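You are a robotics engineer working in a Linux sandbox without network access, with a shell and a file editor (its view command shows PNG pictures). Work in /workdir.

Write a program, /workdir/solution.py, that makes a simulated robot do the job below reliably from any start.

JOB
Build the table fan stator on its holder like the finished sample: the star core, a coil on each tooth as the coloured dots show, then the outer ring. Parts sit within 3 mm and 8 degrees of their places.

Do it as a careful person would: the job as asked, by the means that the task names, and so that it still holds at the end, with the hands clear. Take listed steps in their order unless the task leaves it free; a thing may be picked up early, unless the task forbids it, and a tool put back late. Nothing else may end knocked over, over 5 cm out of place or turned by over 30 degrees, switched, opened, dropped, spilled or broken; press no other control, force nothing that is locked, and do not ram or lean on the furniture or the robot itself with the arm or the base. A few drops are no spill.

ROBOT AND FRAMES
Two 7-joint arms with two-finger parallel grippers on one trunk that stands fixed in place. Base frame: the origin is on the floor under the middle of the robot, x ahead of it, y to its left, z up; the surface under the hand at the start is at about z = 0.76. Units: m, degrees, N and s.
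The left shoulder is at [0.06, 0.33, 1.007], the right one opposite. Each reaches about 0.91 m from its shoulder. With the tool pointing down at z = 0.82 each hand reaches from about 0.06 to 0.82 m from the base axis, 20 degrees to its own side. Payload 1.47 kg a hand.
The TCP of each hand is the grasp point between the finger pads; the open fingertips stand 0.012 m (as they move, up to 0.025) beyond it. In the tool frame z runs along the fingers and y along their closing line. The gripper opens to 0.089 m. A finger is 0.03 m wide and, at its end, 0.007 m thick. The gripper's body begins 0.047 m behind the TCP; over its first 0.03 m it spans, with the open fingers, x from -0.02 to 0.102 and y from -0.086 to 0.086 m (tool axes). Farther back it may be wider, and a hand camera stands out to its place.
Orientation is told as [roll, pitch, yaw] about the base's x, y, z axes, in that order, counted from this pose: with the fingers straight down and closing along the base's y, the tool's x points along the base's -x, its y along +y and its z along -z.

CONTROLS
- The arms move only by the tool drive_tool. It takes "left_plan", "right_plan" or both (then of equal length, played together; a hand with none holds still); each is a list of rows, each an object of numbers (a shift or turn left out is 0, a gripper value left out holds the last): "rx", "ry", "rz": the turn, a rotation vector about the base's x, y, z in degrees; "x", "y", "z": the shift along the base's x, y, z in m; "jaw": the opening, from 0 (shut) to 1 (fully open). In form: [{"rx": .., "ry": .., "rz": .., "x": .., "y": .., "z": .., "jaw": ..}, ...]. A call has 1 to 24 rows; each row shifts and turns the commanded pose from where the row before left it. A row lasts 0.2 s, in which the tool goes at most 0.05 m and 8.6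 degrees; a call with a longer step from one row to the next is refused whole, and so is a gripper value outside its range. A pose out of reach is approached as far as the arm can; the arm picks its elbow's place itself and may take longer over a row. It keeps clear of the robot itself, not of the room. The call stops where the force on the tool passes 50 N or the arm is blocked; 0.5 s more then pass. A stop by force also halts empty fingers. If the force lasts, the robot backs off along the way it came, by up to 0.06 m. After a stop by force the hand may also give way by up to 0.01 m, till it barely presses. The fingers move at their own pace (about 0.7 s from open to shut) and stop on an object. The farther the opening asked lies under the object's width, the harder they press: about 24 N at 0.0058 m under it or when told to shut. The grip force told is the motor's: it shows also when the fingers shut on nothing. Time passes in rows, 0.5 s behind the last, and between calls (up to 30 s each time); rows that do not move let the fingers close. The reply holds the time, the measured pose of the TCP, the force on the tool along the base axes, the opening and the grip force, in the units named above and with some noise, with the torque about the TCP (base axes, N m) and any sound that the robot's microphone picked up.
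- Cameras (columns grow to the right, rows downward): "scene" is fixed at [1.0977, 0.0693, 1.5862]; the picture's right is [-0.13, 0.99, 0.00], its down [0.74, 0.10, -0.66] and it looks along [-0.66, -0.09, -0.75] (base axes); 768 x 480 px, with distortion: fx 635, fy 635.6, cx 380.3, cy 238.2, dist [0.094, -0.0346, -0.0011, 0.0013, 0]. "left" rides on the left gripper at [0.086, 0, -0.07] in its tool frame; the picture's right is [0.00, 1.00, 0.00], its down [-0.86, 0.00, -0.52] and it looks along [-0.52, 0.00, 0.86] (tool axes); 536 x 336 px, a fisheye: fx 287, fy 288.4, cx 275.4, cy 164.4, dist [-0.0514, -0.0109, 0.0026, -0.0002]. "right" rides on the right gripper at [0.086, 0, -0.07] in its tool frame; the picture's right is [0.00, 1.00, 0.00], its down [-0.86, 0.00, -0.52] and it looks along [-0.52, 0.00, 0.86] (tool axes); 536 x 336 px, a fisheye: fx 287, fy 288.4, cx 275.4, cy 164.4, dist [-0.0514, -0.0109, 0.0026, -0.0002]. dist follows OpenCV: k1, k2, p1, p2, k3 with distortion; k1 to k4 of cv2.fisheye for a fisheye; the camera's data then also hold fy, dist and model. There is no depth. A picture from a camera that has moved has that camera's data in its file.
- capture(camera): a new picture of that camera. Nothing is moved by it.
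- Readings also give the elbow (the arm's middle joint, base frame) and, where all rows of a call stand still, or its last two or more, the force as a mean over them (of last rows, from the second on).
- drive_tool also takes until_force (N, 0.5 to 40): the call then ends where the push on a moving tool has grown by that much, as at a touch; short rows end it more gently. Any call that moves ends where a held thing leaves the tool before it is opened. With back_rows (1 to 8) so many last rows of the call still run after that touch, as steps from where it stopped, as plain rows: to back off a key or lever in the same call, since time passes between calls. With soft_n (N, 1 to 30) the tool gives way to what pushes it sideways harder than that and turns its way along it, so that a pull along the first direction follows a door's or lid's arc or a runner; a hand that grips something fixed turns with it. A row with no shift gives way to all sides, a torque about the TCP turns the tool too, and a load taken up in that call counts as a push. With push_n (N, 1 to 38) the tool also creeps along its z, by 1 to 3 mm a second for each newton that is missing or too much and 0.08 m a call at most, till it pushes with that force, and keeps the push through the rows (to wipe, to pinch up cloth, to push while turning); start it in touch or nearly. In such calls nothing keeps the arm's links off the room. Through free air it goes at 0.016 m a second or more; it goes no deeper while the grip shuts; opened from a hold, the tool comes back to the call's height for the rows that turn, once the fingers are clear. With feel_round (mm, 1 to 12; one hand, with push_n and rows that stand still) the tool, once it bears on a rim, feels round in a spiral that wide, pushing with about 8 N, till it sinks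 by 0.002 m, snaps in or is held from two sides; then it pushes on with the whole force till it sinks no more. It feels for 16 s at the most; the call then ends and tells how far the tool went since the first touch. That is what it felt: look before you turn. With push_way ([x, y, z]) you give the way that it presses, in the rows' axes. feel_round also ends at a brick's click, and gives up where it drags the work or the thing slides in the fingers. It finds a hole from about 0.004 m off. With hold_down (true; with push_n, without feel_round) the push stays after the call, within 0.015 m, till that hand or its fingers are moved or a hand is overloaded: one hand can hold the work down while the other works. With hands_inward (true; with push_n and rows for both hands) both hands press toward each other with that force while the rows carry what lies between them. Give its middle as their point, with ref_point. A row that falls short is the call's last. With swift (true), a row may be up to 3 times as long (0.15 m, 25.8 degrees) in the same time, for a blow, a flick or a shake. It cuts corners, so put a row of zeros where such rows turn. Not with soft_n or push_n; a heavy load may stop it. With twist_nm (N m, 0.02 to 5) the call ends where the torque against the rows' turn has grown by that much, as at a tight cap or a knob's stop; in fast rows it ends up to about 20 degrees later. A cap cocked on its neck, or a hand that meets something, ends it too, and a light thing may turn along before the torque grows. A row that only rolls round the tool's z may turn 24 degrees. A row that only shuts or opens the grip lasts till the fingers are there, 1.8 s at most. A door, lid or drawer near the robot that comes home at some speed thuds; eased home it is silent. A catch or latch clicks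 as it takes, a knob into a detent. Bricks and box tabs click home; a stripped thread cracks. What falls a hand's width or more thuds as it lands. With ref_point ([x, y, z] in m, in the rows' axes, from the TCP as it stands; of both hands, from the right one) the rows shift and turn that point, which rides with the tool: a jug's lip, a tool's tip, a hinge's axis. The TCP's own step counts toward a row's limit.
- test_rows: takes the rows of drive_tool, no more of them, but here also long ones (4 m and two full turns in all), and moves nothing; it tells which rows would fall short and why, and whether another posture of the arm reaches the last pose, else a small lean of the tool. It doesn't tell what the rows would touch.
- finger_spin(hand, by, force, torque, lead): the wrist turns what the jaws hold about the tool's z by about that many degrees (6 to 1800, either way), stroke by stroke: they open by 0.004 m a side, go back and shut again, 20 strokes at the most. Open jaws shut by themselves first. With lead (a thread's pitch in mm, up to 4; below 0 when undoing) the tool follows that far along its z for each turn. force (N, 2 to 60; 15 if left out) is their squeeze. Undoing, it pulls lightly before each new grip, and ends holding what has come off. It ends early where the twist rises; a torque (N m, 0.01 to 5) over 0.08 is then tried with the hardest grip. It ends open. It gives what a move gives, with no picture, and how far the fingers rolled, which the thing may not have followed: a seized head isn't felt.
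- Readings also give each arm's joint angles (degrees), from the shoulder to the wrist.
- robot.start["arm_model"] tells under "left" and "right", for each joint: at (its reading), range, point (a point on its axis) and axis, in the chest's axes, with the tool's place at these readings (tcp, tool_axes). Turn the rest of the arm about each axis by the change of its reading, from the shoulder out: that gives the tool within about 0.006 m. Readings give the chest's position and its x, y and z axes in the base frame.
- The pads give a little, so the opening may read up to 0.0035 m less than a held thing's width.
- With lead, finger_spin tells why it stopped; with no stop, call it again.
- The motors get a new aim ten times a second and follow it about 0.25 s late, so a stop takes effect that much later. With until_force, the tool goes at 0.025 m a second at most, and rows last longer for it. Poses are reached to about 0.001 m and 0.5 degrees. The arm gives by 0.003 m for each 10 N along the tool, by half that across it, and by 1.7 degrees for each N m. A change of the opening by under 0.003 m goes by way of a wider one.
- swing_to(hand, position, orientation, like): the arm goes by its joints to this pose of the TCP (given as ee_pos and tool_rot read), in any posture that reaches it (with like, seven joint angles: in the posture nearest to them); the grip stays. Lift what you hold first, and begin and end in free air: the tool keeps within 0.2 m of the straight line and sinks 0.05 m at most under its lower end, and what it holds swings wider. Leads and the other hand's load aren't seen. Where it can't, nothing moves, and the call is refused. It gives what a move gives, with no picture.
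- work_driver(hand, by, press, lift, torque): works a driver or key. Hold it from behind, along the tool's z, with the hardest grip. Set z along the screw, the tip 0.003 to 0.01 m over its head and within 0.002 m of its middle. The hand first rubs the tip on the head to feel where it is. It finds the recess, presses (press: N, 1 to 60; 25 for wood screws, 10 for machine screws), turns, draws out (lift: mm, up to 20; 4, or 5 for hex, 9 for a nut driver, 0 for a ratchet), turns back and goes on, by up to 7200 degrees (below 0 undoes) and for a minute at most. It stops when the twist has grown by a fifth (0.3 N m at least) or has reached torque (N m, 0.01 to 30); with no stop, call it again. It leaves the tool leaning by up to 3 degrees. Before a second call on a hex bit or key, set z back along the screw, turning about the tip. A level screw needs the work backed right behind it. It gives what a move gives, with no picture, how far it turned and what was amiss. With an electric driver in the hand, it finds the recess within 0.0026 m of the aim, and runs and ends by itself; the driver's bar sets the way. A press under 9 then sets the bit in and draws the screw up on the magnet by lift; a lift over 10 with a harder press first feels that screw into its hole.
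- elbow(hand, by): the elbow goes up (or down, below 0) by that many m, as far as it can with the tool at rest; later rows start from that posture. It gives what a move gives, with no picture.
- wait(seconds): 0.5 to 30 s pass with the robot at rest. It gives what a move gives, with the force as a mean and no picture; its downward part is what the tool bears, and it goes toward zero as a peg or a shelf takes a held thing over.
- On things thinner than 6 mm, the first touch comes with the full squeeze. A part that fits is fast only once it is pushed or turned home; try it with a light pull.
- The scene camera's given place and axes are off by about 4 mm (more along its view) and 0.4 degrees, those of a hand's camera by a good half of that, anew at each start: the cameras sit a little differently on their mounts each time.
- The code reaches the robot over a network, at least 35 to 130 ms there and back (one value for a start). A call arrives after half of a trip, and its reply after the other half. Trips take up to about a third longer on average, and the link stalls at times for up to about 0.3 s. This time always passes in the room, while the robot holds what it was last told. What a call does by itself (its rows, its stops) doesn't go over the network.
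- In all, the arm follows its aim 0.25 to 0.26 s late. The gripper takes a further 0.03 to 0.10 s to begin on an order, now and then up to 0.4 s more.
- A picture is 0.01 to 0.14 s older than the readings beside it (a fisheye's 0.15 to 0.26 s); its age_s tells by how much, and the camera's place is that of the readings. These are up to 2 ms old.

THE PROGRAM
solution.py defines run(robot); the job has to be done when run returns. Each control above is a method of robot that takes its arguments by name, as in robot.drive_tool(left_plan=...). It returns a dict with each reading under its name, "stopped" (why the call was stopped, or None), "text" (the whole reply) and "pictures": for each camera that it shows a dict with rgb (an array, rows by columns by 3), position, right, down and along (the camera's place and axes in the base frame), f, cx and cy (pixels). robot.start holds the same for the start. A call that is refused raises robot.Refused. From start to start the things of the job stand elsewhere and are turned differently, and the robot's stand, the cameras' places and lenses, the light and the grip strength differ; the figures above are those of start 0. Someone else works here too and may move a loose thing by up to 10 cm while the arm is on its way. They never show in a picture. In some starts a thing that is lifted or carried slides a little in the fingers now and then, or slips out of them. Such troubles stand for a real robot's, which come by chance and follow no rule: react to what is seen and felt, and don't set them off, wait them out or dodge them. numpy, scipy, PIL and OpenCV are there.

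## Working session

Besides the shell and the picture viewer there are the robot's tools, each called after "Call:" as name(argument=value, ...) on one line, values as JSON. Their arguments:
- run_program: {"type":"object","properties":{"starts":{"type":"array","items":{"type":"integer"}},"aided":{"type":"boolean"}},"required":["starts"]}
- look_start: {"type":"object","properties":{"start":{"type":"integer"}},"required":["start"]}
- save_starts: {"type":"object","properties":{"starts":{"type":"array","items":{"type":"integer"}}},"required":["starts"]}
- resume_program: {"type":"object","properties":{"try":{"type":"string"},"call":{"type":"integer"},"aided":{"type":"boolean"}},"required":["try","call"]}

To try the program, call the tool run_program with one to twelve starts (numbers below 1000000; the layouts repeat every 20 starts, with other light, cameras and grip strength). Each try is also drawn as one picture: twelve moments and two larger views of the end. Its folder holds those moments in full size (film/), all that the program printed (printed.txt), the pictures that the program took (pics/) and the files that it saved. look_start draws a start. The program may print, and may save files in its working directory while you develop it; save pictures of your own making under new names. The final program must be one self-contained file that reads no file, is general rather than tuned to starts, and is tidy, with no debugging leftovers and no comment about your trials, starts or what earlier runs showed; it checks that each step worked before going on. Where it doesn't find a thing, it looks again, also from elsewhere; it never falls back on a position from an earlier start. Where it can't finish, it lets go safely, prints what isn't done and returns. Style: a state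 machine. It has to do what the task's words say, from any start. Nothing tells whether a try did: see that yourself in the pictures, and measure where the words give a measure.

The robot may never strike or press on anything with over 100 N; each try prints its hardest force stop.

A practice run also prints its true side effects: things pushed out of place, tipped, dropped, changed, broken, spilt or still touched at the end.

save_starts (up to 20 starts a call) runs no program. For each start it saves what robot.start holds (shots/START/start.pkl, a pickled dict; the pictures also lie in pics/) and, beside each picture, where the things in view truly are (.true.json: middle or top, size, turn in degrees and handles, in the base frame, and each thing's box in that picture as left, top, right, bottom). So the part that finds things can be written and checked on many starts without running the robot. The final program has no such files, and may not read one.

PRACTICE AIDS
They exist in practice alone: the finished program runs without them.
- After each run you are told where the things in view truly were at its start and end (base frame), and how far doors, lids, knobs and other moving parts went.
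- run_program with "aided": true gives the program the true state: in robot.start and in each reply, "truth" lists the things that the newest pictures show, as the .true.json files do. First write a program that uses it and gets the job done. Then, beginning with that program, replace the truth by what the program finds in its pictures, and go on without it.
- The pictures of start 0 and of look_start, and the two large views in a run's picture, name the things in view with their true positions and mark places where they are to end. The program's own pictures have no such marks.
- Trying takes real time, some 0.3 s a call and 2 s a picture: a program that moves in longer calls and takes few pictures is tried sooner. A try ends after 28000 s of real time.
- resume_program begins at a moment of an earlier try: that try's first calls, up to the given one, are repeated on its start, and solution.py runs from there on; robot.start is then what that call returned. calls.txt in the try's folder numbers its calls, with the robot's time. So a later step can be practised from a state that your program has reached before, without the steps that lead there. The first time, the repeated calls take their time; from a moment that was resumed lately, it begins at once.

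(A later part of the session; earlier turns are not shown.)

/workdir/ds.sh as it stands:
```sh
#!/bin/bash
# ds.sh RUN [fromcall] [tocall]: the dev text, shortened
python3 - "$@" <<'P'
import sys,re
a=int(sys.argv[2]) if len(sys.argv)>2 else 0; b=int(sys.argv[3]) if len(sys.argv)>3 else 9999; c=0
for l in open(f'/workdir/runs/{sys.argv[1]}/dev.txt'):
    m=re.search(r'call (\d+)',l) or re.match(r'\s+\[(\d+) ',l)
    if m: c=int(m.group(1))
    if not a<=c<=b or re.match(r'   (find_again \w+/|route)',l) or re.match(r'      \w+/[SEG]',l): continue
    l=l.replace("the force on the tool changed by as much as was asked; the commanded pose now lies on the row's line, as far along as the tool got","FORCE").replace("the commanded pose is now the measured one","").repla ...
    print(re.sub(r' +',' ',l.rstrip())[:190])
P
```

```bash
cd /workdir && F='fit_coil push\|fit_coil land\|fit_coil check\|elbow\|holder \['; ./ds.sh 016_start24 | grep -v "$F" | head -42; grep -n "recover" runs/016_start24/trace.txt | head -8; sed -n '/^29[0-9] /p;/^28[5-9] /p' runs/016_start24/trace.txt | cut -c1-200
```

```text
-- ready_arms call 0 t=0
-- find_holder call 2 t=8
-- calibrate call 2 t=8
-- calibrate call 20 t=40
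-- move call 39 t=76 left core/S [ 39.4 159.1 10. ] yaw 18 tilt 0 <err [-0.6 0.2 0. ] yaw -0, tt 0> tooth None cost 0.5 grasp [ 0. -34. -22.] gyaw 0 pick tilt 0 cpu 0.2
!! carry: DROP core off
-- recover call 56 t=102
-- examine call 57 t=103 core/G [14.4 58.4 77. ] yaw -180 tilt 0 <err [ -25.6 -100.5 67. ] yaw -18, tt 0>
 examine_outline core/S [12.4 12. 33. ] yaw 41 tilt 15 <err [0.4 0.2 0. ] yaw -1, tt 15> share 0.86
-- move call 69 t=122 left core/E [12.4 12. 33. ] yaw 41 tilt 15 <err [0.4 0.2 0. ] yaw -1, tt 15> tooth None cost 1.4 grasp [ 0. -34. -22.] gyaw 0 pick tilt 15 cpu 0.2
-- lower_on call 81 t=138
 fit_outline [-0.7 -0. 1. ] rot [ 0. -0.1 -0.5] share 0.79 w 0.0345 core/S [ 0.4 -0.9 65.1] yaw -225 tilt 0 <err [-0.6 -0.8 0.1] yaw -0, tt 1>
-- examine call 90 t=147 core/G [-0.3 -0.1 30.4] yaw -225 tilt 0 <err [ -1.3 0. -34.6] yaw 0, tt 1>
 examine_outline core/S [-0. -0.5 26.6] yaw 0 tilt 0 <err [-0. -0.4 0.6] yaw 0, tt 0> share 0.85
-- move call 103 t=167 left yellow/S [-135.1 -35.6 16.3] yaw 81 tilt 0 <err [ 0.9 -0.4 0.3] yaw 1, tt 0> tooth 5 cost 0.4 grasp [-11. 0. -29.] gyaw 0 pick tilt 0 cpu 0.5
 [120 drive_tool 190.0s land_coil] stopped in row 8 (left hand): FORCE [] [-0.1, 0.4, 1.0]
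-- move call 128 t=198 left yellow/S [-115.9 24.8 16.3] yaw 65 tilt 0 <err [ 0.1 -0. 0.3] yaw 0, tt 0> tooth 1 cost 0.6 grasp [-11. 0. -29.] gyaw 0 pick tilt 0 cpu 0.5
!! carry: DROP coil pitch
-- recover call 145 t=220
-- examine call 146 t=221 yellow/G [-118.6 17.5 71. ] yaw 66 tilt 38 <err [-2.7 -7.4 55. ] yaw 1, tt 0>
 examine_coil yellow/S [-117.7 -18.2 7.6] yaw -127 tilt 89 <err [ 0.3 -0.1 -0.4] yaw -21, tt 90> share 0.80
-- move call 158 t=239 right yellow/E [-117.7 -18.2 7.6] yaw -127 tilt 89 <err [ 0.3 -0.1 -0.4] yaw -21, tt 90> tooth None cost 6.2 grasp [ -2. -0. -29.] gyaw 0 pick tilt 22 cpu 0.5
-- stand_coil call 171 t=263
 [173 drive_tool 266.4s stand_coil] stopped in row 8 (right hand): FORCE [] [0.0, -0.5, 1.8]
-- examine call 175 t=269 yellow/G [-75.4 176.2 17.6] yaw -180 tilt 9 <err [ 42.5 194.4 9.6] yaw -74, tt 90>
 examine_coil yellow/S [-78.9 176. 15.5] yaw -179 tilt 0 <err [ 0.1 0.2 -0.5] yaw 1, tt 0> share 0.50
-- move call 190 t=295 left blue/S [-106.5 72.7 16.3] yaw 29 tilt 0 <err [-0.5 -0.1 0.3] yaw -1, tt 0> tooth 4 cost 0.3 grasp [-11. 0. -29.] gyaw 0 pick tilt 0 cpu 0.4
 [206 drive_tool 317.5s land_coil] stopped in row 8 (left hand): FORCE [] [-0.5, 1.1, 0.7]
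-- move call 214 t=326 left blue/S [-80.1 218.4 16.3] yaw 71 tilt 0 <err [-1.1 -0.4 0.3] yaw 2, tt 0> tooth 2 cost 0.6 grasp [-11. 0. -29.] gyaw 0 pick tilt 0 cpu 0.5
 [234 drive_tool 351.9s land_coil] stopped in row 8 (left hand): FORCE [] [-0.1, 0.1, 0.1]
-- move call 243 t=361 right blue/S [ -87.5 -134.5 16.3] yaw -236 tilt 0 <err [ 0.4 -0.3 0.3] yaw 1, tt 0> tooth 6 cost 0.7 grasp [-11. 0. -29.] gyaw 0 pick tilt 0 cpu 0.3
!! carry: DROP coil roll
-- recover call 262 t=389
-- ready_arms call 263 t=390
-- examine call 266 t=396 blue/G [ -81.9 -129.9 54. ] yaw -57 tilt 38 <err [ 6. 4.3 38. ] yaw 0, tt 0>
 examine_coil blue/S [ -98.1 -141.4 10.9] yaw -237 tilt 88 <err [-0.1 -0.2 -0.1] yaw -0, tt 90> share 0.43
-- move call 279 t=416 left blue/E [ -98.1 -141.4 10.9] yaw -237 tilt 88 <err [-0.1 -0.2 -0.1] yaw -0, tt 90> tooth None cost 2.9 grasp [ 0. 0. -25.] gyaw -90 pick tilt 22 cpu 0.5
-- stand_coil call 294 t=445
 [296 drive_tool 448.5s stand_coil] stopped in row 8 (left hand): FORCE [] [0.3, -0.6, 0.7]
-- ready_arms call 298 t=451
 [299 drive_tool 451.6s ready_arms] None ['left hand out of reach, approached as far as the arm can: row 2 (row 2: the arm would meet the other arm; short by 0.023 m and 0.0 degrees)'] [0.1,
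!! ready arms: the left arm fell short
45:57 recover l drive n=1 d=[ 0.   0.  18.6] jaw=None -> [  4.5 -17.5 145.3] [-0.2, 0.3, -179.8] w 0.0000 F [-1.4, 0.8, 0.1] 
117:146 recover l drive n=1 d=[0.  0.  9.4] jaw=None -> [-111.    34.2  143.8] [0.1, 38.1, 66.1] w 0.0001 F [-0.2, -0.7, -0.1] 
214:263 recover r drive n=1 d=[ 0.   0.  19.8] jaw=None -> [ -82.1 -142.4  144.4] [37.9, -0.1, -57.0] w 0.0000 F [0.3, 0.1, -0.5] 
245:300 recover l drive n=2 d=[ 0.   0.  37.1] jaw=None -> [-120.8 -150.   107.8] [0.0, 58.0, -179.9] w 0.0206 F [-0.2, -0.4, -0.2] 
246:301 recover l drive n=2 d=[ 0.   0.  37.2] jaw=None -> [-120.8 -150.   107.8] [0.0, 58.0, -179.9] w 0.0206 F [0.4, 1.4, 0.4] 
247:302 recover l drive n=2 d=[ 0.   0.  37.2] jaw=None -> [-120.7 -150.1  125.8] [0.0, 58.0, -179.9] w 0.0206 F [-0.7, -0.8, -0.2] 
248:303 recover l drive n=1 d=[ 0.   0.  19.2] jaw=None -> [-120.7 -150.1  125.5] [0.0, 58.0, -179.9] w 0.0206 F [0.0, -0.3, 0.9] 
249:304 recover l drive n=1 d=[ 0.   0.  19.5] jaw=None -> [-120.7 -150.1  125.5] [0.0, 58.0, -179.9] w 0.0206 F [0.3, -0.8, -0.2] 
285 approach l elbow n=0 d=[0 0 0] jaw=[] -> [ -87.9 -135.9  106.3] [0.2, -21.8, 33.1] w 0.0275 F [-0.9, -0.1, 0.7] 
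286 approach l drive n=2 d=[-18.1 -10.6 -42.2] jaw=0.3149814887120952 -> [-107.  -146.9   62.4] [0.2, -21.9, 33.2] w 0.0275 F [-0.4, -0.5, -0.4] 
287 approach l wait n=0 d=[0 0 0] jaw=[] -> [-107.1 -146.9   62.3] [0.2, -21.8, 33.1] w 0.0275 F [0.6, 1.0, -0.1] 
289 grasp l drive n=1 d=[0.3 0.1 0. ] jaw=None -> [-107.1 -146.8   62.2] [0.1, -22.2, 32.8] w 0.0275 F [-0.1, 0.0, 0.9] 
290 grasp l drive n=8 d=[  0.3   0.1 -29.1] jaw=None -> [-107.2 -146.5   33.8] [-0.3, -22.1, 33.0] w 0.0275 F [0.3, -1.6, 0.1] 
291 grasp l drive n=1 d=[ 0.9 -0.   0.2] jaw=None -> [-105.7 -146.5   33.8] [-0.3, -22.1, 33.0] w 0.0275 F [-0.5, 0.1, -0.2] 
292 grasp l drive n=1 d=[0 0 0] jaw=0.0 -> [-105.7 -146.5   33.8] [-0.3, -22.1, 33.0] w 0.0161 F [-0.6, -0.2, 0.5] 
293 carry l drive n=2 d=[ 0.  0. 16.] jaw=None -> [-106.1 -147.    49.6] [-0.3, -22.0, 33.1] w 0.0161 F [0.1, 0.6, -0.7] 
294 carry l drive n=21 d=[-15.3  -3.4  -2. ] jaw=None -> [-121.9 -150.5   48.6] [0.0, 58.0, -179.8] w 0.0161 F [0.2, 0.2, -0.3] 
295 stand_coil l drive n=3 d=[ 0.  0. -9.] jaw=None -> [-121.7 -150.3   39. ] [0.0, 57.9, -179.9] w 0.0161 F [-0.3, 0.7, -0.6] 
296 stand_coil l drive n=8 d=[  0.   0. -11.] jaw=None -> [-121.2 -150.    30.8] [0.0, 58.0, -179.9] w 0.0161 F [0.3, -0.6, 0.7] stopped in row 8 (left hand): the force on the too
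297 stand_coil l drive n=1 d=[0 0 0] jaw=0.23172103487064116 -> [-121.2 -149.9   30.7] [0.0, 58.0, -179.9] w 0.0206 F [0.0, -0.4, 0.7] 
298 stand_coil l drive n=3 d=[ 0.  0. 50.] jaw=None -> [-120.5 -149.8   81.5] [0.0, 57.9, -179.9] w 0.0206 F [0.2, 0.2, 1.0] 
299 ready_arms l drive n=8 d=[  0.   0. 199.] jaw=None -> [-120.8 -150.   107.9] [0.0, 57.9, -179.9] w 0.0206 F [0.1, 0.8, 1.5] 
```

```bash
cd /workdir && F='fit_coil push\|fit_coil land\|fit_coil check\|elbow\|holder \['; ./ds.sh 016_start31 0 660 | grep -v "$F" | cut -c1-170
```

```text
-- ready_arms call 0 t=0
-- find_holder call 3 t=6
-- calibrate call 3 t=6
-- calibrate call 21 t=39
-- move call 40 t=77 left core/S [103.5 83.9 10. ] yaw 18 tilt 0 <err [-0.5 0.2 0. ] yaw -0, tt 0> tooth None cost 0.4 grasp [ 0. 34. -22.] gyaw 0 pick tilt 0 cpu 0.2
!! carry: DROP core off
-- recover call 56 t=101
-- examine call 57 t=102 core/G [44.3 35.7 72.5] yaw 0 tilt 0 <err [-59.7 -48. 62.5] yaw -18, tt 0>
 examine_outline core/S [31.9 3.3 32.8] yaw 13 tilt 14 <err [-0. 0.5 -0.2] yaw 1, tt 14> share 0.83
-- move call 69 t=119 left core/E [31.9 3.3 32.8] yaw 13 tilt 14 <err [-0. 0.5 -0.2] yaw 1, tt 14> tooth None cost 0.3 grasp [ 0. 34. -22.] gyaw 0 pick tilt 14 cpu 0.2
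-- lower_on call 81 t=137
 fit_outline [-0.6 0.3 -0.2] rot [ 0.1 -0. 0.2] share 0.73 w 0.0343 core/S [ 0.4 -1.7 63.4] yaw -225 tilt 0 <err [ 0.4 -0.4 0.4] yaw 0, tt 0>
-- examine call 88 t=145 core/G [ 0.1 0.5 31.2] yaw -225 tilt 0 <err [ 0.1 1.8 -31.8] yaw 0, tt 0>
 examine_outline core/S [ 0.7 -0.2 26.5] yaw -0 tilt 0 <err [-0.3 0.1 0.5] yaw -0, tt 0> share 0.82
-- move call 101 t=166 left yellow/S [ -80.8 -104.6 16.3] yaw -219 tilt 0 <err [ 0.2 -0.3 0.3] yaw -9, tt 0> tooth 5 cost 0.4 grasp [-11. 0. -29.] gyaw 0 pick tilt 0 cpu 
 [117 drive_tool 192.2s land_coil] stopped in row 8 (left hand): FORCE [] [0.7, -0.1, -0.4]
-- move call 124 t=200 left yellow/S [-136. -70.8 16.3] yaw -236 tilt 0 <err [-1. 0.5 0.3] yaw 4, tt 0> tooth 3 cost 0.5 grasp [-11. 0. -29.] gyaw 0 pick tilt 0 cpu 0.5
!! carry: DROP coil pitch
-- recover call 140 t=221
-- ready_arms call 141 t=222
-- examine call 144 t=228 yellow/G [-131.4 -77.1 59.5] yaw -239 tilt 38 <err [ 3.6 -5.9 43.5] yaw 1, tt 0>
 examine_coil yellow/S [-134.6 -67.6 8.4] yaw -69 tilt 89 <err [ 0.4 -0.3 0.4] yaw 44, tt 90> share 0.73
-- move call 157 t=249 right yellow/E [-134.6 -67.6 8.4] yaw -69 tilt 89 <err [ 0.4 -0.3 0.4] yaw 44, tt 90> tooth None cost 4.1 grasp [ -2. 0. -29.] gyaw 0 pick tilt 22 
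-- stand_coil call 170 t=273
 [172 drive_tool 276.3s stand_coil] stopped in row 8 (right hand): FORCE [] [-0.2, -1.2, 0.9]
-- examine call 174 t=279 yellow/G [-99.6 -75.1 17.3] yaw -225 tilt 10 <err [35.4 -7.9 9.3] yaw 68, tt 90>
 examine_coil yellow/S [-101.4 -73.5 16. ] yaw -44 tilt 1 <err [-0.4 -0.3 0. ] yaw 1, tt 0> share 0.47
-- move call 191 t=304 right yellow/E [-101.4 -73.5 16. ] yaw -44 tilt 1 <err [-0.4 -0.3 0. ] yaw 1, tt 0> tooth 3 cost 0.4 grasp [-11. 0. -29.] gyaw 0 pick tilt 1 cpu 0.
 [205 drive_tool 325.8s carry] stopped in row 3 (right hand): the held thing left the tool; ['stopped in row 3 (right hand): the held thing left the tool; '] [-0.2, 0.6, 
!! carry: the part slipped out of the fingers
-- recover call 205 t=326
-- examine call 207 t=328 yellow/G [-101.4 -73.5 16. ] yaw -224 tilt 1 <err [-0.4 -0.3 0. ] yaw 1, tt 0>
 examine_coil yellow/S [-98. -68. 16.1] yaw -224 tilt 2 <err [ 0. -0.7 0.1] yaw 1, tt 0> share 0.46
-- move call 223 t=350 right yellow/E [-98. -68. 16.1] yaw -224 tilt 2 <err [ 0. -0.7 0.1] yaw 1, tt 0> tooth 3 cost 0.4 grasp [-11. 0. -29.] gyaw 0 pick tilt 2 cpu 0.6
 measure_grip SLID
 [243 drive_tool 380.5s land_coil] stopped in row 5 (right hand): FORCE [] [-0.1, -0.4, -0.1]
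-- examine call 245 t=383 yellow/G [-50. 50.1 29.8] yaw -225 tilt 0 <err [ -5. 5.4 -37.2] yaw -0, tt 3>
 examine_coil yellow/S [-50. 50.7 26.2] yaw -226 tilt 1 <err [ 0. -0. 0.2] yaw -1, tt 0> share 0.60
-- move call 262 t=406 right yellow/E [-50. 50.7 26.2] yaw -226 tilt 1 <err [ 0. -0. 0.2] yaw -1, tt 0> tooth 3 cost 0.0 grasp [-11. 0. -29.] gyaw 0 pick tilt 1 cpu 0.5
 [281 drive_tool 433.9s land_coil] stopped in row 8 (right hand): FORCE [] [0.7, 0.5, 0.2]
-- move call 290 t=443 right blue/S [ -6. 109.9 16.3] yaw 22 tilt 0 <err [-0. 0.1 0.3] yaw 5, tt 0> tooth 2 cost 0.4 grasp [-11. 0. -29.] gyaw 0 pick tilt 0 cpu 0.5
 [311 drive_tool 471.4s land_coil] stopped in row 8 (right hand): FORCE [] [-0.3, -0.4, 0.4]
-- move call 319 t=480 left yellow/S [-102.6 117.6 16.3] yaw 74 tilt 0 <err [-0.5 -0.2 0.3] yaw 0, tt 0> tooth 1 cost 0.9 grasp [-11. 0. -29.] gyaw 0 pick tilt 0 cpu 0.3
!! carry: DROP coil roll
-- recover call 338 t=510
-- examine call 339 t=511 yellow/G [-110.1 119.1 58.9] yaw 75 tilt 38 <err [-8.1 1.4 42.9] yaw 1, tt 0>
 examine_coil yellow/S [-93.2 110.4 10.9] yaw -198 tilt 90 <err [-0.2 -0.3 -0.1] yaw -86, tt 90> share 0.49
-- move call 353 t=531 right yellow/E [-93.2 110.4 10.9] yaw -198 tilt 90 <err [-0.2 -0.3 -0.1] yaw -86, tt 90> tooth None cost 3.4 grasp [ 4. 0. -27.] gyaw -90 pick tilt
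-- stand_coil call 368 t=560
 [370 drive_tool 563.1s stand_coil] stopped in row 8 (right hand): FORCE [] [-1.2, -0.4, 0.2]
-- examine call 372 t=566 yellow/G [-99.8 76.2 17.4] yaw 0 tilt 170 <err [ -6.8 -34.6 6.4] yaw -68, tt 90>
 examine_coil yellow/S [-99.5 71.8 16.1] yaw -180 tilt 3 <err [ 0.5 -0.9 0.1] yaw 0, tt 180> share 0.47
-- move call 389 t=587 right blue/S [-97.8 157. 16.3] yaw 37 tilt 0 <err [ 0.2 -0.7 0.3] yaw -3, tt 0> tooth 4 cost 0.5 grasp [-11. 0. -29.] gyaw 0 pick tilt 0 cpu 0.2
 [408 drive_tool 615.3s land_coil] stopped in row 8 (right hand): FORCE [] [0.1, 0.3, -0.2]
-- move call 416 t=624 left yellow/E [-99.5 71.8 16.1] yaw -180 tilt 3 <err [ 0.5 -0.9 0.1] yaw 0, tt 180> tooth 1 cost 0.8 grasp [-11. 0. -29.] gyaw 0 pick tilt 3 cpu 0.
 [434 drive_tool 653.0s land_coil] stopped in row 8 (left hand): FORCE [] [0.5, 0.2, 0.1]
-- move call 442 t=662 left blue/S [-88.6 279.2 16.3] yaw 73 tilt 0 <err [ 1.4 -0.5 0.3] yaw -2, tt 0> tooth 0 cost 1.2 grasp [-11. 0. -29.] gyaw 0 pick tilt 0 cpu 0.2
!! carry: DROP coil plate
-- recover call 460 t=687
-- examine call 461 t=688 blue/G [40.9 51. 98.1] yaw -0 tilt 20 <err [41.9 8.2 72.1] yaw 89, tt 0>
 examine_coil blue/S [112.1 -19.3 40.3] yaw -72 tilt 31 <err [-27.9 14. 32.3] yaw -80, tt 90> share -0.51
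-- search call 473 t=706 ['blue']
-- move call 479 t=720 right yellow/S [ -34. -360.3 16.3] yaw -242 tilt 0 <err [-0. 1. 0.3] yaw 2, tt 0> tooth 7 cost 1.0 grasp [-11. 0. -29.] gyaw 0 pick tilt 0 cpu 0.1
 [497 drive_tool 748.1s land_coil] stopped in row 8 (right hand): FORCE [] [0.2, 0.5, 1.1]
-- move call 505 t=757 right blue/S [ 88. -88. 16.3] yaw 18 tilt 0 <err [-0. 0.3 0.3] yaw 5, tt 0> tooth 6 cost 1.4 grasp [-11. 0. -29.] gyaw 0 pick tilt 0 cpu 0.1
 [525 drive_tool 784.2s land_coil] stopped in row 8 (right hand): FORCE [] [-0.7, -0.6, 0.2]
-- move call 531 t=792 left blue/S [133.4 -36.4 16.3] yaw 9 tilt 0 <err [-6.6 -3.1 8.3] yaw 1, tt 90> tooth 0 cost 1.6 grasp [-11. 0. -29.] gyaw 0 pick tilt 0 cpu 0.0
 find_again None
-- examine call 538 t=806 blue/G [140.6 -32.9 8. ] yaw 8 tilt 90 <err [0.6 0.4 0. ] yaw -0, tt 90>
 examine_coil blue/S [140.5 -33.1 7.8] yaw 9 tilt 89 <err [ 0.5 0.2 -0.2] yaw 1, tt 90> share 0.77
-- examine call 550 t=823 blue/E [140.5 -33.1 7.8] yaw 9 tilt 89 <err [ 0.5 0.2 -0.2] yaw 1, tt 90>
 examine_coil blue/S [140.3 -33.1 8. ] yaw -171 tilt 89 <err [0.3 0.2 0. ] yaw 1, tt 90> share 0.77
-- examine call 562 t=840 blue/E [140.3 -33.1 8. ] yaw -171 tilt 89 <err [0.3 0.2 0. ] yaw 1, tt 90>
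 examine_coil blue/S [140.3 -33.1 7.7] yaw -171 tilt 90 <err [ 0.4 0.1 -0.3] yaw 1, tt 90> share 0.78
-- examine call 574 t=857 blue/E [140.3 -33.1 7.7] yaw -171 tilt 90 <err [ 0.4 0.1 -0.3] yaw 1, tt 90>
 examine_coil blue/S [140.2 -33.1 7.3] yaw -171 tilt 90 <err [ 0.2 0.2 -0.7] yaw 1, tt 90> share 0.78
-- examine call 586 t=874 blue/E [140.2 -33.1 7.3] yaw -171 tilt 90 <err [ 0.2 0.2 -0.7] yaw 1, tt 90>
 examine_coil blue/S [140.2 -33.5 7.2] yaw -171 tilt 89 <err [ 0.2 -0.2 -0.8] yaw 1, tt 90> share 0.78
-- examine call 598 t=892 blue/E [140.2 -33.5 7.2] yaw -171 tilt 89 <err [ 0.2 -0.2 -0.8] yaw 1, tt 90>
 examine_coil blue/S [140.4 -33.2 7.4] yaw -171 tilt 90 <err [ 0.5 0.1 -0.6] yaw 1, tt 90> share 0.76
-- examine call 610 t=908 blue/E [140.4 -33.2 7.4] yaw -171 tilt 90 <err [ 0.5 0.1 -0.6] yaw 1, tt 90>
 examine_coil blue/S [140.5 -33.1 7.8] yaw 9 tilt 90 <err [ 0.5 0.2 -0.2] yaw 1, tt 90> share 0.77
-- examine call 622 t=926 blue/E [140.5 -33.1 7.8] yaw 9 tilt 90 <err [ 0.5 0.2 -0.2] yaw 1, tt 90>
 examine_coil blue/S [140.4 -33.3 7.6] yaw -171 tilt 89 <err [ 0.4 0. -0.4] yaw 1, tt 90> share 0.78
-- examine call 634 t=943 blue/E [140.4 -33.3 7.6] yaw -171 tilt 89 <err [ 0.4 0. -0.4] yaw 1, tt 90>
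 examine_coil blue/S [140.4 -33.1 7.4] yaw 9 tilt 89 <err [ 0.4 0.2 -0.6] yaw 1, tt 90> share 0.77
-- examine call 646 t=961 blue/E [140.4 -33.1 7.4] yaw 9 tilt 89 <err [ 0.4 0.2 -0.6] yaw 1, tt 90>
 examine_coil blue/S [140.4 -33.1 7.8] yaw 10 tilt 89 <err [ 0.4 0.2 -0.2] yaw 2, tt 90> share 0.78
-- examine call 658 t=978 blue/E [140.4 -33.1 7.8] yaw 10 tilt 89 <err [ 0.4 0.2 -0.2] yaw 2, tt 90>
 examine_coil blue/S [140.3 -33.1 7.5] yaw -171 tilt 90 <err [ 0.4 0.2 -0.5] yaw 1, tt 90> share 0.77
```

```bash
cd /workdir && F='fit_coil push\|fit_coil land\|fit_coil check\|elbow\|holder \[\|land_coil\] stopped in row 8'; ./ds.sh 016_start21 0 930 | grep -v "$F" | grep -v "^-- move.*/S .*gyaw 0 pick tilt 0\|^-- stand\|^-- recover\|stand_coil\]" | cut -c1-170
```

```text
-- ready_arms call 0 t=0
-- find_holder call 3 t=6
-- calibrate call 3 t=6
-- calibrate call 21 t=38
!! carry: DROP core off
-- examine call 58 t=102 core/G [-1.9 61.3 78.7] yaw -180 tilt 0 <err [ 2.2 -119.4 68.7] yaw 12, tt 0>
 examine_outline core/S [-2.6 18.8 33.2] yaw -1 tilt 15 <err [0.4 0. 0.2] yaw 1, tt 15> share 0.85
-- move call 70 t=121 left core/E [-2.6 18.8 33.2] yaw -1 tilt 15 <err [0.4 0. 0.2] yaw 1, tt 15> tooth None cost 1.6 grasp [ 0. -34. -22.] gyaw 0 pick tilt 15 cpu 0.2
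-- lower_on call 83 t=140
 fit_outline [0.2 0.1 0.8] rot [-0.2 -0.2 0.3] share 0.79 w 0.0347 core/S [-0.1 -1. 65.1] yaw -179 tilt 0 <err [-0. -0.7 1.1] yaw 1, tt 0>
-- examine call 93 t=149 core/G [ 1.2 -0.4 29.5] yaw -180 tilt 0 <err [ 1.2 -0.1 -34.5] yaw -0, tt 0>
 examine_outline core/S [ 0.5 -0.7 26.6] yaw 0 tilt 0 <err [-0.5 -0.4 0.6] yaw 0, tt 0> share 0.79
!! carry: DROP coil pitch
-- examine call 147 t=221 blue/G [-128.9 115. 58.8] yaw -252 tilt 38 <err [ 1.2 -7.7 42.8] yaw 1, tt 0>
 examine_coil blue/S [-132.3 119.8 7.7] yaw -68 tilt 90 <err [-0.2 0.1 -0.3] yaw -5, tt 90> share 0.78
-- move call 159 t=240 left blue/E [-132.3 119.8 7.7] yaw -68 tilt 90 <err [-0.2 0.1 -0.3] yaw -5, tt 90> tooth None cost 3.9 grasp [ -2. 0. -29.] gyaw 0 pick tilt 22 cpu
-- examine call 175 t=261 blue/G [-100.4 173.6 17.4] yaw -135 tilt 10 <err [31.6 53.9 9.4] yaw -72, tt 90>
 examine_coil blue/S [-102.8 171.5 15.3] yaw 45 tilt 2 <err [ 0.3 -0.2 -0.7] yaw 0, tt 0> share 0.45
!! carry: DROP coil roll
-- examine call 257 t=371 yellow/G [ -68.9 -306.9 53.3] yaw -64 tilt 38 <err [ 6.2 3.4 37.3] yaw -2, tt 0>
 examine_coil yellow/S [ -86.5 -318.9 11.5] yaw 71 tilt 90 <err [-0.4 0.4 0.5] yaw -48, tt 90> share 0.58
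-- move call 273 t=392 right yellow/E [ -86.5 -318.9 11.5] yaw 71 tilt 90 <err [-0.4 0.4 0.5] yaw -48, tt 90> tooth None cost 2.8 grasp [ 0. 0. -25.] gyaw 90 pick tilt 22
-- examine call 292 t=416 yellow/G [-100.4 -199. 17.9] yaw -135 tilt 10 <err [-14.3 120.3 6.9] yaw -74, tt 90>
 examine_coil yellow/S [-101.8 -197.5 15.8] yaw 46 tilt 1 <err [ 0.3 -0.2 -0.2] yaw 1, tt 0> share 0.54
-- move call 307 t=438 right yellow/E [-101.8 -197.5 15.8] yaw 46 tilt 1 <err [ 0.3 -0.2 -0.2] yaw 1, tt 0> tooth 5 cost 0.5 grasp [-11. 0. -29.] gyaw 0 pick tilt 1 cpu 0
 measure_grip SLID
 [325 drive_tool 462.4s land_coil] stopped in row 5 (right hand): FORCE [] [0.7, -0.2, 0.1]
-- examine call 327 t=465 yellow/G [-50.7 -49.3 29.6] yaw -135 tilt 0 <err [ -6.6 -2. -39.4] yaw 0, tt 2>
 examine_coil yellow/S [-51.2 -50.9 26.7] yaw -135 tilt 1 <err [-0.1 0.4 0.7] yaw 0, tt 0> share 0.64
 [356 drive_tool 506.6s land_coil] stopped in row 5 (right hand): FORCE [] [0.1, -0.5, 0.7]
!! land coil: the coil touched down higher than the plate should be
-- examine call 359 t=510 yellow/G [-44.2 -45.7 59.6] yaw -135 tilt 0 <err [ -0.2 -0.4 -10.4] yaw 0, tt 0>
 examine_coil yellow/S [-88.9 -67.2 6.8] yaw 28 tilt 90 <err [ 0.1 0.1 -1.2] yaw 80, tt 90> share 0.80
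-- move call 371 t=529 left yellow/E [-88.9 -67.2 6.8] yaw 28 tilt 90 <err [ 0.1 0.1 -1.2] yaw 80, tt 90> tooth None cost 3.2 grasp [ 6. 0. -29.] gyaw -180 pick tilt 58 c
-- examine call 392 t=564 yellow/G [-101.1 -77.1 17.4] yaw 90 tilt 9 <err [-12. -9.8 9.4] yaw -38, tt 90>
 examine_coil yellow/S [-100.8 -72.7 15.9] yaw -90 tilt 1 <err [ 0.2 0.6 -0.1] yaw -0, tt 0> share 0.55
-- move call 409 t=586 left yellow/E [-51.2 -50.9 26.7] yaw -135 tilt 1 <err [ 0.9 -11.6 0.7] yaw 21, tt 0> tooth 5 cost 0.0 grasp [-11. 0. -29.] gyaw 0 pick tilt 1 cpu 0
 find_again None
-- examine call 415 t=598 yellow/G [-55. -39.2 16.3] yaw 22 tilt 0 <err [-2.9 0.1 -9.7] yaw -2, tt 0>
 examine_coil yellow/S [-52.2 -38.6 26.1] yaw 24 tilt 1 <err [-0.1 0.7 0.1] yaw 0, tt 0> share 0.65
-- move call 431 t=620 left yellow/E [-52.2 -38.6 26.1] yaw 24 tilt 1 <err [-0.1 0.7 0.1] yaw 0, tt 0> tooth 5 cost 0.1 grasp [-11. 0. -29.] gyaw 0 pick tilt 1 cpu 0.2
-- move call 459 t=656 left yellow/E [-100.8 -72.7 15.9] yaw -90 tilt 1 <err [ 0.2 0.6 -0.1] yaw -0, tt 0> tooth 1 cost 0.9 grasp [-11. 0. -29.] gyaw 0 pick tilt 1 cpu 0.
-- move call 486 t=691 left blue/E [-102.8 171.5 15.3] yaw 45 tilt 2 <err [ 0.3 -0.2 -0.7] yaw 0, tt 0> tooth 0 cost 2.0 grasp [-11. 0. -29.] gyaw 0 pick tilt 2 cpu 0.1
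 [502 drive_tool 711.5s grasp] None ['left hand out of reach, approached as far as the arm can: row 3 (row 3: the arm is stretched; short by 0.001 m and 6.0 degrees)'] [-
!! carry: the left arm fell short
 [503 drive_tool 714.4s recover] stopped in row 11 (left hand): FORCE [] [0.2, -0.5, 1.2]
-- examine call 506 t=718 blue/G [62.5 7.2 29.1] yaw 0 tilt 14 <err [ 63.6 -36.5 3.1] yaw -90, tt 0>
 examine_coil blue/S [99.5 13.3 11.9] yaw -18 tilt 78 <err [ 0.5 -0.4 -1.1] yaw -33, tt 102> share 0.71
-- move call 522 t=738 right blue/E [99.5 13.3 11.9] yaw -18 tilt 78 <err [ 0.5 -0.4 -1.1] yaw -33, tt 102> tooth None cost 12.3 grasp [ -1. 0. -29.] gyaw 0 pick tilt 22 
!! carry: the part slipped out of the fingers
 [539 drive_tool 769.7s recover] stopped in row 1 (right hand): the held thing left the tool; ['stopped in row 1 (right hand): the held thing left the tool; '] [0.4, 1.2,
!! recover: the right arm was stopped: stopped in row 1 (right hand): the held thing left the tool;
-- examine call 541 t=772 blue/G [-54.3 80.2 28.5] yaw -225 tilt 0 <err [-53.3 36.5 2.5] yaw 45, tt 0>
 examine_coil blue/S [-88.9 98.2 15.9] yaw -31 tilt 1 <err [ 0.1 0.5 -0.1] yaw 0, tt 180> share 0.41
-- move call 554 t=792 right blue/E [-88.9 98.2 15.9] yaw -31 tilt 1 <err [ 0.1 0.5 -0.1] yaw 0, tt 180> tooth 0 cost 1.9 grasp [-11. 0. -29.] gyaw 0 pick tilt 1 cpu 0.1
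 [597 drive_tool 848.6s land_coil] stopped in row 6 (right hand): FORCE [] [-0.5, -0.3, -1.1]
-- examine call 605 t=857 yellow/S [ 1.9 -290. 16.3] yaw 67 tilt 0 <err [-0. 0.3 0.3] yaw 1, tt 0>
 examine_coil yellow/S [ 1.7 -290. 16. ] yaw -114 tilt 1 <err [-0.3 0.3 0. ] yaw 0, tt 0> share 0.58
-- move call 618 t=877 right yellow/E [ 1.7 -290. 16. ] yaw -114 tilt 1 <err [-0.3 0.3 0. ] yaw 0, tt 0> tooth None cost 0.8 grasp [ 0. 0. -25.] gyaw -90 pick tilt 22 cpu
-- examine call 633 t=896 yellow/G [-100.3 -199.7 15.9] yaw -135 tilt 0 <err [-102.2 90.6 -0.1] yaw -21, tt 0>
 examine_coil yellow/S [-100. -199.6 15.9] yaw 45 tilt 1 <err [-0. -0.3 -0.1] yaw 0, tt 0> share 0.55
-- move call 646 t=914 right yellow/E [-100. -199.6 15.9] yaw 45 tilt 1 <err [-0. -0.3 -0.1] yaw 0, tt 0> tooth 7 cost 1.0 grasp [-11. 0. -29.] gyaw 0 pick tilt 1 cpu 0.0
!! carry: DROP coil stator
-- examine call 663 t=938 yellow/G [ 3.3 -66.3 88.5] yaw -45 tilt 0 <err [ 33.3 -35. 62.5] yaw -90, tt 0>
 examine_coil yellow/S [ 31.5 -29.3 46.7] yaw -227 tilt 2 <err [ 0.5 -1. -6.3] yaw -2, tt 0> share 0.38
-- move call 675 t=955 right yellow/E [ 31.5 -29.3 46.7] yaw -227 tilt 2 <err [ 0.5 -1. -6.3] yaw -2, tt 0> tooth 7 cost 0.2 grasp [-11. 0. -29.] gyaw 0 pick tilt 2 cpu 0
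 measure_grip SLID
-- examine call 695 t=984 yellow/G [ 52.2 -49.3 23.5] yaw -45 tilt 0 <err [ 8.3 -5. -52.5] yaw -2, tt 3>
 examine_coil yellow/S [ 50.3 -47.3 26.6] yaw -224 tilt 1 <err [ 0.3 -0. 0.6] yaw -1, tt 0> share 0.63
-- move call 708 t=1002 right yellow/E [ 50.3 -47.3 26.6] yaw -224 tilt 1 <err [ 0.3 -0. 0.6] yaw -1, tt 0> tooth 7 cost 0.2 grasp [-11. 0. -29.] gyaw 0 pick tilt 1 cpu 0
 measure_grip SLID
 [727 drive_tool 1028.6s land_coil] stopped in row 4 (right hand): FORCE [] [0.1, 0.1, 0.3]
-- examine call 729 t=1031 yellow/G [ 50.2 -49.8 32.7] yaw -45 tilt 0 <err [ 5.2 -5.5 -30.3] yaw 0, tt 1>
 examine_coil yellow/S [ 55.2 -53.9 26. ] yaw -224 tilt 10 <err [0.2 0.4 0. ] yaw 1, tt 9> share 0.60
-- move call 742 t=1048 right yellow/E [ 55.2 -53.9 26. ] yaw -224 tilt 10 <err [0.2 0.4 0. ] yaw 1, tt 9> tooth 7 cost 0.5 grasp [-11. 0. -29.] gyaw 0 pick tilt 10 cpu 0
-- check_coils call 770 t=1086
-- nudge_coil call 783 t=1103 blue/E [45. 1.6 26.2] yaw 1 tilt 0 <err [0. 0.9 0.2] yaw 1, tt 180>
 fit_coil nudge_coil [-0.1 -1.1 0. ] rot [0. 0. 2.2] share 0.75
-- nudge_coil call 792 t=1118 blue/E [ -0.1 -45.6 26.2] yaw -89 tilt 0 <err [-0.1 -0.3 0.2] yaw -0, tt 0>
 fit_coil nudge_coil [ 0. -0.7 0. ] rot [ 0. 0. -1.4] share 0.60
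!! carry: DROP ring off
-- examine call 820 t=1154 ring/G [ 11. -60.1 80.8] yaw -90 tilt 0 <err [-19. 125.2 70.8] yaw -9, tt 0>
 examine_outline ring/S [ 4.9 -19.1 44.5] yaw 43 tilt 24 <err [-0. 0.2 0.5] yaw -1, tt 25> share 0.68
-- check_coils call 832 t=1172
-- examine call 844 t=1203 yellow/G [29.8 30. 26.2] yaw 45 tilt 0 <err [-1.2 -1.7 0.2] yaw -1, tt 0>
 examine_coil yellow/S [36.9 39.9 18.5] yaw -110 tilt 19 <err [ 5.9 8.2 -7.5] yaw 24, tt 0> share 0.01
-- examine call 856 t=1221 blue/G [-0.2 42.3 26.2] yaw -270 tilt 0 <err [-0.1 -1.4 0.2] yaw -1, tt 0>
 examine_coil blue/S [ 0. 48.7 25.5] yaw -90 tilt 18 <err [ 0.1 5. -0.5] yaw -1, tt 0> share 0.04
-- examine call 868 t=1238 yellow/G [-30. 29.8 26.2] yaw -225 tilt 0 <err [ 1. -0.9 0.2] yaw 0, tt 0>
 examine_coil yellow/S [-32.8 33.9 25.8] yaw -226 tilt 14 <err [-1.8 3.1 -0.2] yaw -1, tt 0> share -0.10
-- examine call 880 t=1255 blue/G [-42.3 -0.2 26.2] yaw -180 tilt 0 <err [ 1.7 -0.9 0.2] yaw 0, tt 0>
 examine_coil blue/S [-0.3 49.8 26.3] yaw -90 tilt 21 <err [-0.3 6. 0.3] yaw -1, tt 0> share -0.07
-- search call 892 t=1271 ['blue', 'yellow']
-- examine call 895 t=1276 blue/G [13.9 58.3 16.3] yaw -217 tilt 0 <err [14. 14.6 -9.7] yaw 52, tt 0>
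 examine_coil blue/S [-0.6 47.1 25.8] yaw -267 tilt 13 <err [-0.5 3.4 -0.2] yaw 2, tt 0> share 0.06
-- search call 907 t=1294 ['blue', 'yellow']
-- examine call 913 t=1309 blue/G [ 3.4 39.2 16.3] yaw -268 tilt 0 <err [ 3.4 -4.5 -9.7] yaw 1, tt 0>
 examine_coil blue/S [-1.1 51.2 23.6] yaw -268 tilt 27 <err [-1.1 7.5 -2.4] yaw 1, tt 0> share 0.02
-- examine call 929 t=1331 blue/G [-40.1 -2.9 16.3] yaw 4 tilt 0 <err [ 4. -3.6 -9.7] yaw 4, tt 0>
```

```bash
cd /workdir && F='fit_coil push\|fit_coil land\|fit_coil check\|elbow\|holder \[\|land_coil\] stopped in row 8'; ./ds.sh 016_start33 380 815 | grep -v "$F" | grep -v "^-- move.*/S .*gyaw 0 pick tilt 0\|^-- stand\|^-- recover\|stand_coil\]" | cut -c1-170
```

```text
 [416 drive_tool 609.6s land_coil] stopped in row 6 (right hand): FORCE [] [0.5, 0.3, 0.0]
!! carry: DROP coil plate
-- examine call 443 t=641 blue/G [41.9 49.6 88.3] yaw 0 tilt 20 <err [41.8 5.9 62.3] yaw -90, tt 0>
 examine_coil blue/S [ 65.6 -16.9 48.6] yaw -66 tilt 32 <err [-21.5 37.4 40.6] yaw -29, tt 90> share -0.30
-- search call 456 t=660 ['blue']
 find_again None
-- examine call 464 t=679 blue/G [ 86.8 -54.9 8. ] yaw 54 tilt 90 <err [-0.3 -0.6 0. ] yaw -89, tt 90>
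 examine_coil blue/S [ 87. -54.7 8.4] yaw -126 tilt 90 <err [-0.1 -0.4 0.4] yaw -89, tt 90> share 0.74
 measure_grip SLID
 [495 drive_tool 732.0s land_coil] stopped in row 7 (left hand): FORCE [] [-0.1, -0.5, -0.7]
-- examine call 497 t=734 yellow/G [48.9 49.8 28.4] yaw 45 tilt 0 <err [ 4.8 4.1 -39.6] yaw 0, tt 2>
 examine_coil yellow/S [49.9 50.5 26.3] yaw 45 tilt 1 <err [ 0.8 -0.2 0.3] yaw 0, tt 0> share 0.56
-- move call 510 t=752 left yellow/E [49.9 50.5 26.3] yaw 45 tilt 1 <err [ 0.8 -0.2 0.3] yaw 0, tt 0> tooth 1 cost 0.0 grasp [-11. 0. -29.] gyaw 0 pick tilt 1 cpu 0.3
-- examine call 560 t=825 blue/E [ 87. -54.7 8.4] yaw -126 tilt 90 <err [-0.1 -0.4 0.4] yaw -89, tt 90>
 examine_coil blue/S [ 87.2 -54.6 8.1] yaw -126 tilt 89 <err [ 0.1 -0.3 0.1] yaw -89, tt 90> share 0.74
-- examine call 573 t=844 blue/E [ 87.2 -54.6 8.1] yaw -126 tilt 89 <err [ 0.1 -0.3 0.1] yaw -89, tt 90>
 examine_coil blue/S [ 87.3 -54.6 8.6] yaw -127 tilt 90 <err [ 0.2 -0.3 0.6] yaw -90, tt 90> share 0.74
-- move call 585 t=862 left blue/E [ 87.3 -54.6 8.6] yaw -127 tilt 90 <err [ 0.2 -0.3 0.6] yaw -90, tt 90> tooth None cost 9.8 grasp [ -2. -0. -29.] gyaw 0 pick tilt 22 c
-- examine call 605 t=894 blue/G [ -24.5 -149.9 17.5] yaw -180 tilt 169 <err [ -23.6 -106.6 -8.5] yaw -90, tt 0>
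 examine_coil blue/S [ -26.8 -150.2 15.4] yaw -0 tilt 2 <err [ 0.1 0.1 -0.6] yaw -0, tt 0> share 0.36
-- move call 619 t=920 right blue/E [ -26.8 -150.2 15.4] yaw -0 tilt 2 <err [ 0.1 0.1 -0.6] yaw -0, tt 0> tooth 0 cost 1.9 grasp [-11. 0. -29.] gyaw 0 pick tilt 2 cpu 0.0
!! carry: DROP coil stator
-- examine call 636 t=945 blue/G [ 23.3 -38.9 86.3] yaw 0 tilt 0 <err [24.2 4.4 60.3] yaw -90, tt 0>
 examine_coil blue/S [42.6 1.3 49.9] yaw -179 tilt 2 <err [ 0.5 -0.5 -3.1] yaw -0, tt 0> share 0.44
-- move call 649 t=963 right blue/E [42.6 1.3 49.9] yaw -179 tilt 2 <err [ 0.5 -0.5 -3.1] yaw -0, tt 0> tooth 0 cost 0.4 grasp [-11. 0. -29.] gyaw 0 pick tilt 2 cpu 0.1
 measure_grip SLID
-- examine call 671 t=995 blue/G [70.8 -0. 23.4] yaw 0 tilt 0 <err [ 7.7 -0.8 -48.6] yaw -1, tt 1>
 examine_coil blue/S [68.1 -0.2 26.3] yaw -179 tilt 1 <err [-0. 0.1 0.3] yaw 0, tt 0> share 0.51
-- move call 684 t=1012 right blue/E [68.1 -0.2 26.3] yaw -179 tilt 1 <err [-0. 0.1 0.3] yaw 0, tt 0> tooth 0 cost 0.4 grasp [-11. 0. -29.] gyaw 0 pick tilt 1 cpu 0.1
 [702 drive_tool 1039.8s land_coil] stopped in row 7 (right hand): FORCE [] [0.3, -0.4, -0.4]
-- check_coils call 709 t=1048
-- nudge_coil call 722 t=1065 yellow/E [-32.2 -30.8 26.2] yaw -134 tilt 0 <err [-0.3 0.4 0.2] yaw 1, tt 0>
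 fit_coil nudge_coil [-0. -1. 0.] rot [ 0. 0. -1.] share 0.80
!! carry: DROP ring off
-- examine call 749 t=1103 ring/G [ 7.7 -62.9 87.8] yaw -45 tilt 0 <err [-17.3 169.4 77.8] yaw -2, tt 0>
 examine_outline ring/S [ 0.7 -8.8 41.7] yaw -2 tilt 17 <err [ 0.6 0.5 -0.3] yaw -2, tt 17> share 0.54
-- check_coils call 761 t=1120
-- examine call 773 t=1150 yellow/G [29.8 30. 26.2] yaw 45 tilt 0 <err [-1.3 -1.7 0.2] yaw 0, tt 0>
 examine_coil yellow/S [42.5 35.5 2. ] yaw 37 tilt 14 <err [ 11.5 3.8 -24. ] yaw -8, tt 0> share -0.08
-- examine call 785 t=1168 blue/G [-0.1 42.3 26.2] yaw -270 tilt 0 <err [-0.2 -1.4 0.2] yaw 0, tt 0>
 examine_coil blue/S [-0.5 63.2 3.7] yaw -176 tilt 7 <err [ -0.6 19.5 -22.3] yaw -86, tt 0> share -0.15
-- examine call 797 t=1185 yellow/G [-30. 29.8 26.2] yaw -225 tilt 0 <err [ 0.9 -0.9 0.2] yaw 0, tt 180>
 examine_coil yellow/S [-36.6 35.5 -0.2] yaw -227 tilt 3 <err [ -5.7 4.8 -26.2] yaw -2, tt 180> share -0.09
-- search call 809 t=1202 ['yellow']
-- examine call 813 t=1213 blue/G [ 1.2 58.5 16.3] yaw -214 tilt 0 <err [ 1.1 14.8 -9.7] yaw 56, tt 0>
 examine_coil blue/S [ 0.7 52.3 0.8] yaw -270 tilt 2 <err [ 0.6 8.6 -25.2] yaw 0, tt 0> share -0.04
```

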